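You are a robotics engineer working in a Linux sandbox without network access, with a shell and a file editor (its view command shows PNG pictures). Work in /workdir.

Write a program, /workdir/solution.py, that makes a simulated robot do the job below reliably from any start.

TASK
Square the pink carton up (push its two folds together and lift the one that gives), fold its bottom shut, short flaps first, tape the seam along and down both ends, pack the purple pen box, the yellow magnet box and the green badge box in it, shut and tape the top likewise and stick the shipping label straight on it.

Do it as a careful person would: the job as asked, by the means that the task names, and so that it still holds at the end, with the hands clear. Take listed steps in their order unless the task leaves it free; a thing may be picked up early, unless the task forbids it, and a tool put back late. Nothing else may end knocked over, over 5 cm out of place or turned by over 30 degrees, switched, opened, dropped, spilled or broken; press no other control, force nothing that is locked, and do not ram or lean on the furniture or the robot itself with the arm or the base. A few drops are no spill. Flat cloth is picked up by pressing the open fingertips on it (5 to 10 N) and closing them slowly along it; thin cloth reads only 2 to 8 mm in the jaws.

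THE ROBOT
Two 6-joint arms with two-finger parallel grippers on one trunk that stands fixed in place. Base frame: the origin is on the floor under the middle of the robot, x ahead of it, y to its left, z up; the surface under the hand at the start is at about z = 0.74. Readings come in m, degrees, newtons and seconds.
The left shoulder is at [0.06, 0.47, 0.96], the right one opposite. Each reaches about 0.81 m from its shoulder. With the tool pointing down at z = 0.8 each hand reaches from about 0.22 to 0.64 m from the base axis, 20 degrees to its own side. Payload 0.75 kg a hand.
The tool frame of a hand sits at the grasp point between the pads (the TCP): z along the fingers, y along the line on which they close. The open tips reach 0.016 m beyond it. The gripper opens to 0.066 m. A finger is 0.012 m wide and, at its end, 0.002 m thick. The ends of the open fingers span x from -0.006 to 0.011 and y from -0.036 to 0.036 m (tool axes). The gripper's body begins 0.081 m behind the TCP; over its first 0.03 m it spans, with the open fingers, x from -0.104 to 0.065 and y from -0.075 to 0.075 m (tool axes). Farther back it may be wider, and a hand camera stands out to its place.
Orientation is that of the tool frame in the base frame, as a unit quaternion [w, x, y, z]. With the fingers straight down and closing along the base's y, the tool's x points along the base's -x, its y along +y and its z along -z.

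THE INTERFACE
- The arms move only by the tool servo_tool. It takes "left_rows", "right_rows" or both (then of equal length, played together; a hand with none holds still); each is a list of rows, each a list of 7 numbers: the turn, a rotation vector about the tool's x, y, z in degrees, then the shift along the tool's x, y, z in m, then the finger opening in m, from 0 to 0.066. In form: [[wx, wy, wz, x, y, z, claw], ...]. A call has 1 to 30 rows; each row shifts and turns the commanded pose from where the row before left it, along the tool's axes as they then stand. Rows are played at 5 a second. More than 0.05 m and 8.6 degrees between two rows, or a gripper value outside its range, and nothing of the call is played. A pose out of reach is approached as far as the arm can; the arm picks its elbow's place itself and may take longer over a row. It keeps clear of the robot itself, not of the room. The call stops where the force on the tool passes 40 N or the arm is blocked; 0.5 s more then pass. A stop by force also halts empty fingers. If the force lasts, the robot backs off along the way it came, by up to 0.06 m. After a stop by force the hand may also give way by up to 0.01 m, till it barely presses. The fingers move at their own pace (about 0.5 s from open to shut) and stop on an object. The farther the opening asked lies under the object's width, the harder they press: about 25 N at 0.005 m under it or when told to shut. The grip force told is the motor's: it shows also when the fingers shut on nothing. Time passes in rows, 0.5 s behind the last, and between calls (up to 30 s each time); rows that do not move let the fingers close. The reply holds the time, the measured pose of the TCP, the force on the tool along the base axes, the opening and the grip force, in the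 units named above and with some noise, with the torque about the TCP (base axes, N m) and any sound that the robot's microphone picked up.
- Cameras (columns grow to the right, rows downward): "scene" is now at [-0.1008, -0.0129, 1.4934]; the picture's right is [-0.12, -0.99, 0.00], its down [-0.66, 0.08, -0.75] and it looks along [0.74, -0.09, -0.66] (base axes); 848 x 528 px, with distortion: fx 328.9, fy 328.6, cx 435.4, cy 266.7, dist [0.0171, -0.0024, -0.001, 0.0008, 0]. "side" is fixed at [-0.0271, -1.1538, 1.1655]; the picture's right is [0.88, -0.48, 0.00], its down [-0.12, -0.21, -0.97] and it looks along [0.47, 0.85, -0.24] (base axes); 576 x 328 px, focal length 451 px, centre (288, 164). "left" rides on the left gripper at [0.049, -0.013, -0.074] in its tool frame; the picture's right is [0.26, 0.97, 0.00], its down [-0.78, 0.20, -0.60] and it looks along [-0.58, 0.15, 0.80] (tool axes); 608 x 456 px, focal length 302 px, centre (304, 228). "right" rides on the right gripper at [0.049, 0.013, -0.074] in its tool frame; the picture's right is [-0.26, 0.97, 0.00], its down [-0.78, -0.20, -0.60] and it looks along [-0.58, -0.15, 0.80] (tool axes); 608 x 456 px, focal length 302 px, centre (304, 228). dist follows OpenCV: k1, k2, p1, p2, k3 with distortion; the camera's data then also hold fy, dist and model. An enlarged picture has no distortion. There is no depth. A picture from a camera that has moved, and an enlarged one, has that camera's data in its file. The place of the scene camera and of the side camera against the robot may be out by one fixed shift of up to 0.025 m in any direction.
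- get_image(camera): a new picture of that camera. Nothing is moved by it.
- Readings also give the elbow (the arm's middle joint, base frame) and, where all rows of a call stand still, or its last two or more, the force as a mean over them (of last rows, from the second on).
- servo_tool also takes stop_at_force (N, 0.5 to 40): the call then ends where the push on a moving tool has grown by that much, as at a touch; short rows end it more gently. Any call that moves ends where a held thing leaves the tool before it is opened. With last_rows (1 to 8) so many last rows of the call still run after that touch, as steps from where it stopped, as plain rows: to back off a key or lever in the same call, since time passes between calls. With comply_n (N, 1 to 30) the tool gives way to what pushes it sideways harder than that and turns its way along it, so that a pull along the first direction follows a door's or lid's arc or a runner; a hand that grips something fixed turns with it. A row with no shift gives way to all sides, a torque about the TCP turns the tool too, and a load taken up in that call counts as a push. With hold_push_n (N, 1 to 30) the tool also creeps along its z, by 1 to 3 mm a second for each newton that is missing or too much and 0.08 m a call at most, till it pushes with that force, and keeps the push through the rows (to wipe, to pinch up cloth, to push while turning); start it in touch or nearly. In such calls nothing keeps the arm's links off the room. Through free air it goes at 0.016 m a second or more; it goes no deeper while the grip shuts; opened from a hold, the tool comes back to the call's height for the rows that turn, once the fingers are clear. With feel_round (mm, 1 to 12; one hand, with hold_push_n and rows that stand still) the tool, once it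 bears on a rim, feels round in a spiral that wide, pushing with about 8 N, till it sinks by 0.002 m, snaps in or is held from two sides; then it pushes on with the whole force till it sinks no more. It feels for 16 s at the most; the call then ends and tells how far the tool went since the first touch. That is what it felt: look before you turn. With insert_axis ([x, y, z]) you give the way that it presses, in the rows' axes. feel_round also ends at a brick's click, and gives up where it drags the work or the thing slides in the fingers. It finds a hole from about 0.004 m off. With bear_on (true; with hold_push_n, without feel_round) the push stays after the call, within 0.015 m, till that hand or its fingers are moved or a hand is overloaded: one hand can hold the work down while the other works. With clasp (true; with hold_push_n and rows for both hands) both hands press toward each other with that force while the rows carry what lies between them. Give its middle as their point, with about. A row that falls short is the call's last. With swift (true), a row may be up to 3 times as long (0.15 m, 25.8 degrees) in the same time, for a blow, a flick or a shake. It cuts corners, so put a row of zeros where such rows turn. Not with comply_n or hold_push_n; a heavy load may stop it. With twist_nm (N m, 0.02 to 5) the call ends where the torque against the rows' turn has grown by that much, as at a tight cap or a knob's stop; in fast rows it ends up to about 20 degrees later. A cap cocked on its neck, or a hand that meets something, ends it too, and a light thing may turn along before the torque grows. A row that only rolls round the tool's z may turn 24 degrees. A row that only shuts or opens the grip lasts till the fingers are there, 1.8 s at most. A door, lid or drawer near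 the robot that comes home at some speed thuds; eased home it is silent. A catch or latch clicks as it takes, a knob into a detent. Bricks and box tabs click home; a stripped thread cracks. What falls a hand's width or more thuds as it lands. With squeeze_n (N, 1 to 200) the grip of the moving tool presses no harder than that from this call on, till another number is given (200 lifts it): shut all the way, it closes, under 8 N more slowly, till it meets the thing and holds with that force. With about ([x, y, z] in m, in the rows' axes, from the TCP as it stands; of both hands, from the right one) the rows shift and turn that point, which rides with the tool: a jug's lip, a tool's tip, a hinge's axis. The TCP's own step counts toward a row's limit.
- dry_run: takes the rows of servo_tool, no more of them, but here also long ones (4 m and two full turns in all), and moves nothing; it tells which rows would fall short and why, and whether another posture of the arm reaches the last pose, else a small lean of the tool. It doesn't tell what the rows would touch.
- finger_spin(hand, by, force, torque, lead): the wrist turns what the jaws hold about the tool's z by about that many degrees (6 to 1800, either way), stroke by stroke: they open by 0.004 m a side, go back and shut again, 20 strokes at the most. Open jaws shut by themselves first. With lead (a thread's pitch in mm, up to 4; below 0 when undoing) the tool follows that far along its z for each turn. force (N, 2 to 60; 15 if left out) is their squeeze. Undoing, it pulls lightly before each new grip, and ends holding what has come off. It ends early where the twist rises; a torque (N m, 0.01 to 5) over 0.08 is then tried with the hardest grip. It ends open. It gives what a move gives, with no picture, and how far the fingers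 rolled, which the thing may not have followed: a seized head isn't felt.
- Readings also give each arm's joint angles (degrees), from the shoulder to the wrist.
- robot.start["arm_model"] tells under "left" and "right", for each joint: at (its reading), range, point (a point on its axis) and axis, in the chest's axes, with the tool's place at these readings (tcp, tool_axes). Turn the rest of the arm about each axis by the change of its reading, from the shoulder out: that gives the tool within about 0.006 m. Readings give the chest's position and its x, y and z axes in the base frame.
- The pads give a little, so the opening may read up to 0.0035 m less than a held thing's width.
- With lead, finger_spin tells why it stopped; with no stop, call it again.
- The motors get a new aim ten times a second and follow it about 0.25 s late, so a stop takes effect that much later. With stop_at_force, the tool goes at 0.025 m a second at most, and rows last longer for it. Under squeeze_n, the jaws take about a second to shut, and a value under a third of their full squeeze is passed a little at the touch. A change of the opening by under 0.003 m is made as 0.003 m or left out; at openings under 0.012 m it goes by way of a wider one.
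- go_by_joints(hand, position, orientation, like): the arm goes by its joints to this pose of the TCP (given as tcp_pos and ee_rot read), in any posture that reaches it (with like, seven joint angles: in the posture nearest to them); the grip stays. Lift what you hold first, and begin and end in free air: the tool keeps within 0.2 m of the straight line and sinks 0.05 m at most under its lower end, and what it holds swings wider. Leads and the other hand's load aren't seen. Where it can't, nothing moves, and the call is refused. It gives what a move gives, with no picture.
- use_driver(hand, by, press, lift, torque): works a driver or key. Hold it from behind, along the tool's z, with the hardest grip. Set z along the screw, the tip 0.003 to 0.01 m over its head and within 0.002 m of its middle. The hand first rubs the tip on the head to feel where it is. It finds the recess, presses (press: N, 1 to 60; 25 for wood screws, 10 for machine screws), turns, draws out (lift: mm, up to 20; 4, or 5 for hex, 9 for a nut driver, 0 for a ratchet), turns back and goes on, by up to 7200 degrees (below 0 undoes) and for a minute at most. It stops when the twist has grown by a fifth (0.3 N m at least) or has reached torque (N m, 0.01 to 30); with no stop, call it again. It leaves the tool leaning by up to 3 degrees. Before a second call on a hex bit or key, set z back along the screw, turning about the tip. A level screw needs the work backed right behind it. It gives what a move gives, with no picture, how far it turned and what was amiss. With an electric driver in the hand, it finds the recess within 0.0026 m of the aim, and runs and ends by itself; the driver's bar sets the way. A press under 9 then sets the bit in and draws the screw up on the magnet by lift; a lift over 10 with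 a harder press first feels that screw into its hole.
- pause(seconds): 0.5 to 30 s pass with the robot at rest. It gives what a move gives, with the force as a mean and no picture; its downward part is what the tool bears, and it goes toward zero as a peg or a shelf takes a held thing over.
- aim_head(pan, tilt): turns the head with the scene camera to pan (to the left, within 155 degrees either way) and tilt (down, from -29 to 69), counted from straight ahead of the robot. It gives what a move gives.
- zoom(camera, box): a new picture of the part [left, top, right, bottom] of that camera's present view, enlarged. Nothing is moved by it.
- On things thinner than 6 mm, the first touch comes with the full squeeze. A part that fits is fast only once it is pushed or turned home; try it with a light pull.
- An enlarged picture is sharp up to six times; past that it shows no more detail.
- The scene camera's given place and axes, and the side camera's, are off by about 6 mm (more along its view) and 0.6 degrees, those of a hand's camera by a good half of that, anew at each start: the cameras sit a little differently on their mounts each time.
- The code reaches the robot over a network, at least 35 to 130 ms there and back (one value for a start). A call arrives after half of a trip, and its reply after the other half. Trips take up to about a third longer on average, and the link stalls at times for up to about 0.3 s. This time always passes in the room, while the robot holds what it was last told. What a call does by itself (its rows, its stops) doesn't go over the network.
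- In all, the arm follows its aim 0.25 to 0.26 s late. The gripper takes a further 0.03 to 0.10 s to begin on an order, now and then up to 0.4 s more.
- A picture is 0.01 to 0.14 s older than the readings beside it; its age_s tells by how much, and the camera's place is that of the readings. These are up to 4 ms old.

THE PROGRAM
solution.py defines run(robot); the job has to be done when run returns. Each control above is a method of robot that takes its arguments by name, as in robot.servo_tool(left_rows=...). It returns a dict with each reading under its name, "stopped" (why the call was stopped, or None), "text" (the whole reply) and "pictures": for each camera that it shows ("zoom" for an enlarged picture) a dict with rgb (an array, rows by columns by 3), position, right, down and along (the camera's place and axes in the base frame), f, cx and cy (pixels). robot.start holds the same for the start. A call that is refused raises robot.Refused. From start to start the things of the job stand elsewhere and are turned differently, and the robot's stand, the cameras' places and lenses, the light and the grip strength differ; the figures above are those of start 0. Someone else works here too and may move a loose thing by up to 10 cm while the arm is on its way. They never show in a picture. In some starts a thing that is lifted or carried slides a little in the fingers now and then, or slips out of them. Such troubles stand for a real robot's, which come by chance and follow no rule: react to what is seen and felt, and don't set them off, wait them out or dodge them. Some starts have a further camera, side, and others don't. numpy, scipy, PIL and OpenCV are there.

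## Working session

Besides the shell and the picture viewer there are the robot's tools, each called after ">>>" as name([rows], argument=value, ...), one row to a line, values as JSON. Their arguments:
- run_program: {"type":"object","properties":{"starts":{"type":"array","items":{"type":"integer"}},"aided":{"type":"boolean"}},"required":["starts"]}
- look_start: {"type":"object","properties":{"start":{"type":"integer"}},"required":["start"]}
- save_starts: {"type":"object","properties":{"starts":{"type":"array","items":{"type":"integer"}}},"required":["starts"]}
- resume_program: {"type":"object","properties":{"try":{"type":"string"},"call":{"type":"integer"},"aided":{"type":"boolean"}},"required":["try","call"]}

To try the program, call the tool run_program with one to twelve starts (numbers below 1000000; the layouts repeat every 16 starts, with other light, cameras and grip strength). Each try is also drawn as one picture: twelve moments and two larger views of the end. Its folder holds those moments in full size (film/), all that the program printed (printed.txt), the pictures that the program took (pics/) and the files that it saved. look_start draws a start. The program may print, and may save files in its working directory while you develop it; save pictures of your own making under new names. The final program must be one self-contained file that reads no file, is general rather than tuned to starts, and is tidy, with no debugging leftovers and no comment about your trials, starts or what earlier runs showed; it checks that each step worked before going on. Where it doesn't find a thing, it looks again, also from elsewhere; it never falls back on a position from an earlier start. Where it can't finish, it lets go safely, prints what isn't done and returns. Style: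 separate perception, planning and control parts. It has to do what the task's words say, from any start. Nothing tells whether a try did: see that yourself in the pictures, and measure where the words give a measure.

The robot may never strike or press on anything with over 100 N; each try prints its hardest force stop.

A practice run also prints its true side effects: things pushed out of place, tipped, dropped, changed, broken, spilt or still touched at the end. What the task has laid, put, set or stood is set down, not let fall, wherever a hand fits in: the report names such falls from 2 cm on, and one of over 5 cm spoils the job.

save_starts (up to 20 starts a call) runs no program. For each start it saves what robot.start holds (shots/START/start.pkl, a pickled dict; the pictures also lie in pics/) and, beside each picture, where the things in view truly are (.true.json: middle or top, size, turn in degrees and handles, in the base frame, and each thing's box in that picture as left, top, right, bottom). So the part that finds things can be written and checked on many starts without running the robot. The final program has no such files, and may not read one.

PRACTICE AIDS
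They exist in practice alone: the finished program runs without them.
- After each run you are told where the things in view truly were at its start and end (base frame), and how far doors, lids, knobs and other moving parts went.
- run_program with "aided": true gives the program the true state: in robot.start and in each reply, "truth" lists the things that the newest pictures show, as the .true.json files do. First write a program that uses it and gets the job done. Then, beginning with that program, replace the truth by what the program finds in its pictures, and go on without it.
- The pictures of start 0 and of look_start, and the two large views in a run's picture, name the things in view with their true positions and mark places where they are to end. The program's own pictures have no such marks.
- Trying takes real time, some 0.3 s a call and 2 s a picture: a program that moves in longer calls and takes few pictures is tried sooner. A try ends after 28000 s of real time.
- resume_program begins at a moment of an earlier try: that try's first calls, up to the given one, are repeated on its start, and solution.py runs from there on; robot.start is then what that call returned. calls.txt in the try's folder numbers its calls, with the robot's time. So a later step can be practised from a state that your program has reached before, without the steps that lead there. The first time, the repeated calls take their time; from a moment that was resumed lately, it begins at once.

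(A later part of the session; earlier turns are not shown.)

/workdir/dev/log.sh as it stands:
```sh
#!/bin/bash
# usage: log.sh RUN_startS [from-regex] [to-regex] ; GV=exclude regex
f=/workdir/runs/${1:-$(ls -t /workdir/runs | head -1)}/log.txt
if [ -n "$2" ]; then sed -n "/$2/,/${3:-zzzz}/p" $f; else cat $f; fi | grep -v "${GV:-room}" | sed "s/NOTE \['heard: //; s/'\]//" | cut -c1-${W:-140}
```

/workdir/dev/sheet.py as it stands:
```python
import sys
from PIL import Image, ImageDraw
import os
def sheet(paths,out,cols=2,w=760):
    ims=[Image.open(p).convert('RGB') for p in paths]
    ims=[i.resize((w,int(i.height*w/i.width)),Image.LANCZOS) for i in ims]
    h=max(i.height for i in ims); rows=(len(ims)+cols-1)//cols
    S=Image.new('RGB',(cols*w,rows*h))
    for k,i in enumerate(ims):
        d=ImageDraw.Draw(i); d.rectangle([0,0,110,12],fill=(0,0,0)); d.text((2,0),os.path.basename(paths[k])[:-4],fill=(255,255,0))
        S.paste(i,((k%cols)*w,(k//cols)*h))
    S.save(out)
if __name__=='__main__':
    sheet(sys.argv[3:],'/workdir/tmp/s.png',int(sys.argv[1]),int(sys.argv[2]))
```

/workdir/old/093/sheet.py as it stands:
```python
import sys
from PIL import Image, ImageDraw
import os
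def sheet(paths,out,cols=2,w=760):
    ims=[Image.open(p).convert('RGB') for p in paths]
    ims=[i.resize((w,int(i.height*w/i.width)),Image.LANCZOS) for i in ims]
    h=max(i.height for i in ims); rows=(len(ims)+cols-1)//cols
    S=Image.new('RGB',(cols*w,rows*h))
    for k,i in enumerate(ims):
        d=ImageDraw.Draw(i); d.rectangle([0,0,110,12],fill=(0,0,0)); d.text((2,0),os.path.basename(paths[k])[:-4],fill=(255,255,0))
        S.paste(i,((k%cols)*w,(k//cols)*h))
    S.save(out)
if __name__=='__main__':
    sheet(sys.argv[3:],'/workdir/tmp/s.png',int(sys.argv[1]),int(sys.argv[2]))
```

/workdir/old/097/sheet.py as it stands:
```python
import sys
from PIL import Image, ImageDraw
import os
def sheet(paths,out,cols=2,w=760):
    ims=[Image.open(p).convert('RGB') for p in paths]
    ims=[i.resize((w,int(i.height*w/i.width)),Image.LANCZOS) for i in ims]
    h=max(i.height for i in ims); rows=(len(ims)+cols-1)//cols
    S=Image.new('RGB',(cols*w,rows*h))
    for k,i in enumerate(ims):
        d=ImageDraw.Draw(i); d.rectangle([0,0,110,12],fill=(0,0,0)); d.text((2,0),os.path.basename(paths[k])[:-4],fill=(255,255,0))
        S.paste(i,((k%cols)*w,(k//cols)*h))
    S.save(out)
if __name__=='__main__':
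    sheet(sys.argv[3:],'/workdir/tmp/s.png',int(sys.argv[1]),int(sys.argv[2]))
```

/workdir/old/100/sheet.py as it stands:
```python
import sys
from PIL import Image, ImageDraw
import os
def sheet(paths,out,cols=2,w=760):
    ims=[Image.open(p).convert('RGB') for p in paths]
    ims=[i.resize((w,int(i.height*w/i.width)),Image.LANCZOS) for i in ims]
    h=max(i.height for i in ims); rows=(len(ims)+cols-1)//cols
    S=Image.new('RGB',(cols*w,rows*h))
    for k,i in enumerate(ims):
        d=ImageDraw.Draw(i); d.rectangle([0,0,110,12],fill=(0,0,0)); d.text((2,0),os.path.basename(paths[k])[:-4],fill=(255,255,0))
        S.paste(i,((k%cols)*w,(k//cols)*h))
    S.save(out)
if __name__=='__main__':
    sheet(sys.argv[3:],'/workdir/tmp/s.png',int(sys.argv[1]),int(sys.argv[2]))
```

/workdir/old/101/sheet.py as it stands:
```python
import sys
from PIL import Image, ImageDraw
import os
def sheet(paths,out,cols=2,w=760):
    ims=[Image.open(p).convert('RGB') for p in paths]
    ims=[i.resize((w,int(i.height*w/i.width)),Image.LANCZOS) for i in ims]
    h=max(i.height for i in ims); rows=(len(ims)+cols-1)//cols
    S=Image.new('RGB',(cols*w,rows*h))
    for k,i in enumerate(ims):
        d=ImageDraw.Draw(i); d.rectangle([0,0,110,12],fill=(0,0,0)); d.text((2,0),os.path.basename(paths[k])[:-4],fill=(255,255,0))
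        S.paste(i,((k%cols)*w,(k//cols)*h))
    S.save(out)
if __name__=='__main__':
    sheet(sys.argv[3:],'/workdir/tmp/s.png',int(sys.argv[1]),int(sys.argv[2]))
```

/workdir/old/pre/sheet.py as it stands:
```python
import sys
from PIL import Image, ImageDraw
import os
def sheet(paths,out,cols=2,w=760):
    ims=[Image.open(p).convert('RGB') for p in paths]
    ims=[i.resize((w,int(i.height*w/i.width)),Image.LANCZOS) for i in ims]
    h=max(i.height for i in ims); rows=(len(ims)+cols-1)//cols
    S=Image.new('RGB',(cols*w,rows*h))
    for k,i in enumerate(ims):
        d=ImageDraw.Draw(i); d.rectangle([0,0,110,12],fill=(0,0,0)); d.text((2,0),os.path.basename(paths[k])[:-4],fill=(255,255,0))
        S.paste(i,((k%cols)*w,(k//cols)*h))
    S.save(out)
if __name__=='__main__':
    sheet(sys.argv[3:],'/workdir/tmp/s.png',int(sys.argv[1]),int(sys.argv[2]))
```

```bash
cd /workdir; ls runs | tail -3; GV='true  \[\|gun misfit\|bear\|flap  \|pinched' W=150 dev/log.sh 103_start32 "" | awk '/MARK long3/{c=1} {print}' | head -150
```

```text
100_start28
101_start32
103_start32
   gun gripped   R [ 427 -536  747] miss [-2 -1 -2] F [-1  0  1] gap 22.3 call 214
   roll (0.162,-0.047,-15) miss [-1  4  5] track [0 0 0] F [-3 -2 -5] gap 22 call 217 true [151  19 -43] tilt -16 roll -5 mv [14  0]
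   held 0.0 3.9 0.31
   roll (0.162,-0.047,-15) miss [-2  5  2] track [0 0 0] F [-3 -1 -4] gap 22 call 220 true [149   7 -47] tilt -16 roll -1 mv [14  0]
   NOTE rip, rip
   roll (0.136,-0.022,-14,-3.7,-1.5) miss [-1  3 -1] track [0 0 0] F [ 4  0 -7] gap 23 call 223 true [137   5 -34] tilt -14 roll -1 mv [6 0]
   roll (0.136,-0.003,-13,-3.7,-1.5) miss [-3  4 -2] track [0 0 0] F [ 5  0 -7] gap 23 call 225 true [135   5 -15] tilt -13 roll -1 mv [6 0]
   roll (0.136,0.012,-10,-2.5,-1.5) miss [-11   6   4] track [0 0 0] F [ 6  2 -4] gap 23 call 227 true [133   8   2] tilt -9 roll -1 mv [6 0]
   NOTE rip
   roll (0.106,0.012,15,-0.5,6) miss [1 0 5] track [0 0 0] F [1 2 6] gap 22 call 229 true [105   4  11] tilt 16 roll -2 mv [13  2]
   held 1.0 1.4 0.21
   NOTE rip, rip
   roll (0.04,0.012,25,0,6) miss [ 6 -4  0] track [0 0 5] F [2 2 4] gap 22 call 233 true [42 -8 11] tilt 25 roll 1 mv [13  2]
   held 1.0 0.4 0.24
   NOTE rip, rip
   roll (-0.03,0.012,38,0,6) miss [ 5 -3  2] track [0 0 5] F [2 2 3] gap 22 call 238 true [-30  -7  10] tilt 37 roll 1 mv [13  2]
   held 2.0 1.4 0.44
   NOTE rip, rip, rip
   roll (-0.09,0.012,54,0,6) miss [ 7 -2  3] track [0 0 8] F [2 0 3] gap 22 call 242 true [-87  -7  11] tilt 53 roll 1 mv [13  2]
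   NOTE rip
   roll (-0.11,0.012,55,0,6) miss [ 5 -4 -1] track [ 0  0 11] F [ 3 -2  2] gap 22 call 245 true [-108   -7   10] tilt 54 roll 1 mv [13  2]
   roll (-0.122,0.012,55,0,6) miss [ 4 -4 -2] track [ 0  0 11] F [ 2 -2  1] gap 22 call 247 true [-121   -7   11] tilt 54 roll 1 mv [13  2]
   roll (-0.134,0.012,55,0,6) miss [ -2 -10 -17] track [ 0  0 11] F [ 3 -1 -5] gap 22 call 249 true [-148  -10  -14] tilt 48 roll 1 mv [13  2]
   roll (-0.137,-0.032,56) miss [-1  2  4] track [-7  0 11] F [-1  0 -3] gap 22 call 251 true [-137   -2  -18] tilt 59 roll 0 mv [13  2]
   NOTE rip
   roll (-0.136,-0.032,56,3,1) miss [ 0 -1 -1] track [-7  0 11] F [-4  0 -2] gap 22 call 254 true [-136   -4  -25] tilt 58 roll 0 mv [13  2]
   NOTE rip
   roll (-0.136,-0.061,58,4.2,1.5) miss [ 8 -3 -1] track [-7  0 11] F [-5  0 -2] gap 23 call 256 true [-136   -8  -64] tilt 56 roll 1 mv [13  2]
   roll (-0.136,-0.059,48,3) miss [ 9 -2  2] track [-7  0 11] F [-4  3 -6] gap 24 call 258 true [-137   -9  -60] tilt 47 roll 1 mv [13  2]
   roll (-0.136,-0.059,43,3) miss [10 -2  1] track [-7  0 11] F [-4  2 -6] gap 24 call 260 true [-136   -7  -60] tilt 43 roll 1 mv [13  2]
   NOTE snap
   roll (-0.136,-0.059,38,3) miss [ 9 -1  1] track [-7  0 11] F [-4  2 -4] gap 24 call 262 true [-139   -7  -60] tilt 37 roll 1 mv [13  2]
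   gun laid      R [ 426 -534  748] miss [-4  0 -1] F [2 1 0] gap 21.7 call 271
MARK tape call 274 t 454
   call 276   carton [0.027] [ 390. -113.] [-21.  88. 101.  94.  85.  83.]
   tape 1.0 0.06
   far leg 0.074
MARK seal call 282 t 461
   call 285   carton [0.027] [ 390. -113.] [-21.  88. 103.  94.  85.  83.]
   clasped       L [421 -29 867] miss [-2 -1  2] F [ 4 10  2] gap 50.2 call 293
   clasped       R [ 359 -200  865] miss [ 2 -2  1] F [ -4 -12   3] gap 49.6 call 293
   turned        L [414  87 807] miss [-1  3  1] F [1 9 2] gap 49.9 call 296
   turned        R [353 -84 804] miss [-2  0 -1] F [ -4 -11   1] gap 49.6 call 296
   call 301   carton [0.012] [364.   5.] [-20.  90.   2.  -1.  -0.   0.]
   call 314   carton [0.013] [385.  12.] [-20.  90. -21. -21.  -0.  -1.]
MARK turn_over call 314 t 527
   call 315   carton [0.014] [384.  12.] [-20.  90. -21. -21.  -0.  -1.]
   box purple Place(middle=array([0.457, 0.272, 0.755]), yaw=-13.47457833296329, size=[0.165, 0.036, 0.03]) again [-0. -0.  0.] 0 5 0
   box gripped   L [454 273 751] miss [-3  1 -2] F [0 0 1] gap 35.3 call 324
   box in        L [342 -12 765] miss [ 2  2 -2] F [1 0 1] gap 35.3 call 327
   call 331   carton [0.014] [384.  12.] [-20.  90. -21. -21.  -0.  -1.]
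MARK purple call 332 t 555
   call 333   carton [0.015] [385.  12.] [-20.  90. -21. -21.  -0.  -1.]
   box yellow Place(middle=array([0.46 , 0.37 , 0.756]), yaw=-13.897885245910516, size=[0.075, 0.05, 0.032]) again [-0. -0.  0.] 0 -7 0
   box gripped   L [459 369 754] miss [-1 -1  0] F [0 0 2] gap 49.3 call 342
   box in        L [343  61 768] miss [1 0 0] F [1 0 4] gap 49.0 call 345
   call 349   carton [0.014] [384.  12.] [-20.  90. -21. -21.  -0.  -1.]
MARK yellow call 350 t 582
   call 351   carton [0.015] [385.  12.] [-20.  90. -22. -21.  -0.  -0.]
   box green Place(middle=array([0.377, 0.42 , 0.758]), yaw=-15.90501371207958, size=[0.055, 0.05, 0.036]) again [0. 0. 0.] 1 12 0
   box gripped   L [375 419 755] miss [-2 -1 -1] F [0 0 2] gap 49.0 call 360
   box in        L [414  35 771] miss [ 1 -1  1] F [ 0 -2  1] gap 48.7 call 363
   call 367   carton [0.015] [384.  12.] [-20.  90. -21. -21.  -0.  -0.]
MARK green call 368 t 609
   call 369   carton [0.015] [385.  12.] [-20.  90. -21. -21.  -0.  -0.]
   call 370   carton [0.015] [384.  12.] [-20.  90. -21. -21.  -1.  -0.]
   call 382   carton [0.023] [408. -63.] [-70.  90. -15. -16.  -1.  -0.]
   room left 3
   short flaps   L [381  14 817] miss [1 0 5] F [-1  0  4] gap 24.8 call 387
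   short flaps   R [ 442 -151  806] miss [ 5 -6  0] F [-5  2  5] gap 24.8 call 387
   call 392   carton [0.025] [408. -62.] [-70.  90. -15. -16.  85.  86.]
MARK short2 call 392 t 681
   call 393   carton [0.027] [408. -62.] [-70.  90. -15. -17.  85.  86.]
   call 405   carton [0.022] [ 394. -106.] [-22.  90. -16. -15.  85.  86.]
MARK work2 call 405 t 706
   call 412   carton [0.053] [398. -99.] [-19.  90. -15.  90.  85.  86.]
   call 416   carton [0.025] [ 398. -100.] [-19.  90.  93.  90.  85.  86.]
   straddle      L [327 -76 849] miss [ 1  0 -2] F [ 0  0 13] gap 66.0 call 421
   call 422   carton [0.051] [ 397. -101.] [-19.  90.  93.  91.  85.  86.]
MARK long2 call 422 t 752
   gun gripped   R [ 439 -531  748] miss [ 0 -2 -1] F [1 0 3] gap 22.3 call 429
   roll (0.162,-0.047,-15) miss [-2  6  3] track [0 0 0] F [-3 -4 -3] gap 22 call 432 true [153  13 -38] tilt -16 roll -3 mv [12  0]
   held -1.0 0.9 0.26
   roll (0.162,-0.047,-15) miss [-3  6  0] track [0 0 0] F [-1 -1 -4] gap 22 call 435 true [152   9 -41] tilt -16 roll -1 mv [12  0]
   NOTE rip, snap, rip, snap, rip
   roll (0.136,-0.022,-14,-3.7,-1.5) miss [-4  1 -5] track [0 0 0] F [ 6  0 -7] gap 24 call 438 true [136   9 -29] tilt -12 roll -3 mv [12  0]
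   NOTE rip
   roll (0.136,-0.003,-13,-3.7,-1.5) miss [-5  2 -1] track [0 0 0] F [ 9  3 -6] gap 24 call 440 true [136  11  -7] tilt -11 roll -3 mv [12  0]
   roll (0.136,0.012,-10,-2.5,-1.5) miss [-12   6   0] track [0 0 0] F [ 4  2 -5] gap 23 call 442 true [129  16   9] tilt -9 roll -3 mv [12  0]
   NOTE rip
   roll (0.106,0.012,15,-0.5,6) miss [1 0 1] track [0 0 0] F [2 1 2] gap 22 call 444 true [100   9  11] tilt 14 roll -3 mv [12  0]
   held 1.0 2.9 0.23
   NOTE rip, rip
   roll (0.04,0.012,25,0,6) miss [ 4 -3  1] track [0 0 0] F [1 1 2] gap 22 call 447 true [39 -3 10] tilt 24 roll 0 mv [12  0]
   held 1.0 0.4 0.29
   NOTE rip, rip
   roll (-0.03,0.012,38,0,6) miss [ 7 -1  3] track [0 0 0] F [2 3 2] gap 22 call 452 true [-30  -5  10] tilt 37 roll 1 mv [12  0]
   held 1.0 2.1 0.43
   NOTE rip, rip, rip
   roll (-0.09,0.012,54,0,6) miss [ 4 -3  2] track [0 0 3] F [ 2 -1  4] gap 22 call 456 true [-90 -10  11] tilt 53 roll 1 mv [12  0]
   NOTE rip
   roll (-0.11,0.012,55,0,6) miss [4 0 2] track [0 0 3] F [ 3 -1  2] gap 22 call 458 true [-112   -7   11] tilt 53 roll 1 mv [12  0]
   roll (-0.122,0.012,55,0,6) miss [-3 -2 -7] track [0 0 3] F [ 1  0 -4] gap 22 call 460 true [-138   -7   -8] tilt 49 roll 1 mv [12  0]
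   NOTE rip
   roll (-0.137,-0.032,56) miss [-9  5  2] track [5 0 3] F [-2 -2 -2] gap 22 call 462 true [-137    1  -26] tilt 56 roll 0 mv [12  0]
   NOTE rip
   roll (-0.136,-0.032,56,3,1) miss [-2  3  1] track [5 0 3] F [-4 -1 -2] gap 23 call 465 true [-137   -2  -36] tilt 53 roll 0 mv [12  0]
   NOTE rip, snap, rip
   roll (-0.136,-0.061,58,4.2,1.5) miss [ 6 -1 -1] track [5 0 3] F [-4 -1 -2] gap 24 call 467 true [-137   -8  -76] tilt 52 roll 1 mv [12  0]
   NOTE snap
   gun laid      R [ 427 -535  748] miss [-3  0 -1] F [1 1 4] gap 21.7 call 476
   call 481   carton [0.042] [ 397. -101.] [-19.  90.  93.  92.  85.  86.]
   tape 1.0 0.08
   far leg 0.014
   call 494   carton [0.057] [ 399. -102.] [-20.  90.  96.  90.  85.  86.]
   call 498   carton [0.044] [401. -96.] [-18.  90.  93.  91.  85.  86.]
   straddle      L [331 -72 850] miss [ 0  0 -1] F [ 0  1 12] gap 66.0 call 503
   call 504   carton [0.07] [401. -97.] [-19.  90.  95.  92.  85.  86.]
MARK long3 call 504 t 903
   gun gripped   R [ 437 -532  748] miss [ 0 -1 -1] F [ 0 -1  2] gap 22.3 call 511
   roll (0.162,-0.047,-15) miss [-1  4  5] track [0 0 0] F [-3 -4 -3] gap 22 call 514 true [153   9 -36] tilt -17 roll -2 mv [12  1]
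   held 0.0 1.1 0.23
   roll (0.162,-0.047,-15) miss [-2  4  0] track [0 0 0] F [-2 -2 -4] gap 22 call 517 true [153   5 -41] tilt -16 roll -1 mv [12  1]
   NOTE rip
   roll (0.136,-0.022,-14,-3.7,-1.5) miss [-2  2 -2] track [0 0 0] F [ 8  2 -6] gap 24 call 520 true [136  11 -25] tilt -12 roll -3 mv [12  1]
   NOTE rip
   roll (0.136,-0.003,-13,-3.7,-1.5) miss [-3  3 -3] track [0 0 0] F [ 8  3 -6] gap 24 call 522 true [137  11  -8] tilt -11 roll -3 mv [12  1]
   roll (0.136,0.012,-10,-2.5,-1.5) miss [-17   9   1] track [0 0 0] F [ 4  3 -5] gap 22 call 524 true [98 27 20] tilt -17 roll -5 mv [12  1]
   NOTE rip
   roll (0.106,0.012,15,-0.5,6) miss [0 1 0] track [0 0 0] F [3 2 1] gap 22 call 526 true [102  15  12] tilt 15 roll -4 mv [12  1]
   held 1.0 4.7 0.38
   NOTE rip, rip
   roll (0.04,0.012,25,0,6) miss [ 3 -1  1] track [0 0 0] F [1 2 1] gap 22 call 529 true [38 -2 10] tilt 24 roll 0 mv [12  1]
   held 1.0 0.3 0.51
   NOTE rip, rip
   roll (-0.03,0.012,38,0,6) miss [6 0 4] track [0 0 0] F [2 2 1] gap 22 call 534 true [-33  -3  10] tilt 36 roll 1 mv [12  1]
   held 0.0 2.0 0.83
   held 0.0 1.9 0.81
   held 0.0 0.3 0.85
   held 0.0 2.8 0.78
   held 0.0 -0.1 1.13
   held 0.0 0.0 1.0
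   NOTE snap
   gun laid      R [ 431 -537  748] miss [ 1 -2 -1] F [3 0 2] gap 21.7 call 554
Setback: the tape gun in the hand is not to be seen
     true setback call 560 [387 -96 792] hd 180 e [ 0.  0. -1.] th 90 ft:90
   call 564   carton [0.041] [400. -97.] [-19.  90.  96.  92.  85.  86.]
   tape 1.0 0.08
   far leg 0.014
   call 577   carton [0.058] [401. -98.] [-19.  90.  98.  91.  85.  86.]
```

```bash
cd /workdir; ls runs/103_start32/pics | grep right | grep png; python3 dev/sheet.py 3 600 $(ls runs/103_start32/pics/*right.png | sed -n '2,3p;5p')
```

```text
324_right.png
541_right.png
603_right.png
626_right.png
689_right.png
712_right.png
773_right.png
```

View /workdir/tmp/s.png

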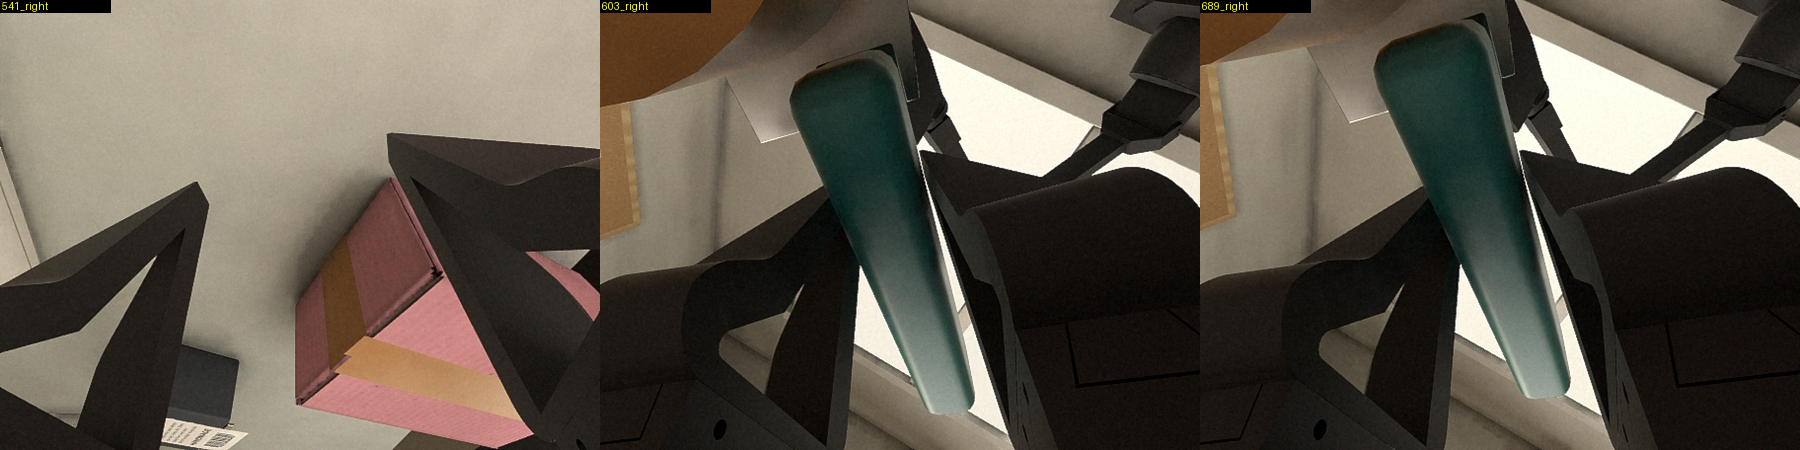

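```bash
cd /workdir; wc -l dev/*.py
```

```text
   108 dev/bot.py
    30 dev/cam.py
    25 dev/cart.py
   290 dev/core.py
    96 dev/geo.py
    22 dev/gunx.py
   645 dev/job.py
    46 dev/kin.py
    38 dev/lab.py
   424 dev/plan.py
    90 dev/run.py
    14 dev/sheet.py
    15 dev/tp.py
   446 dev/vision.py
  2289 total
```

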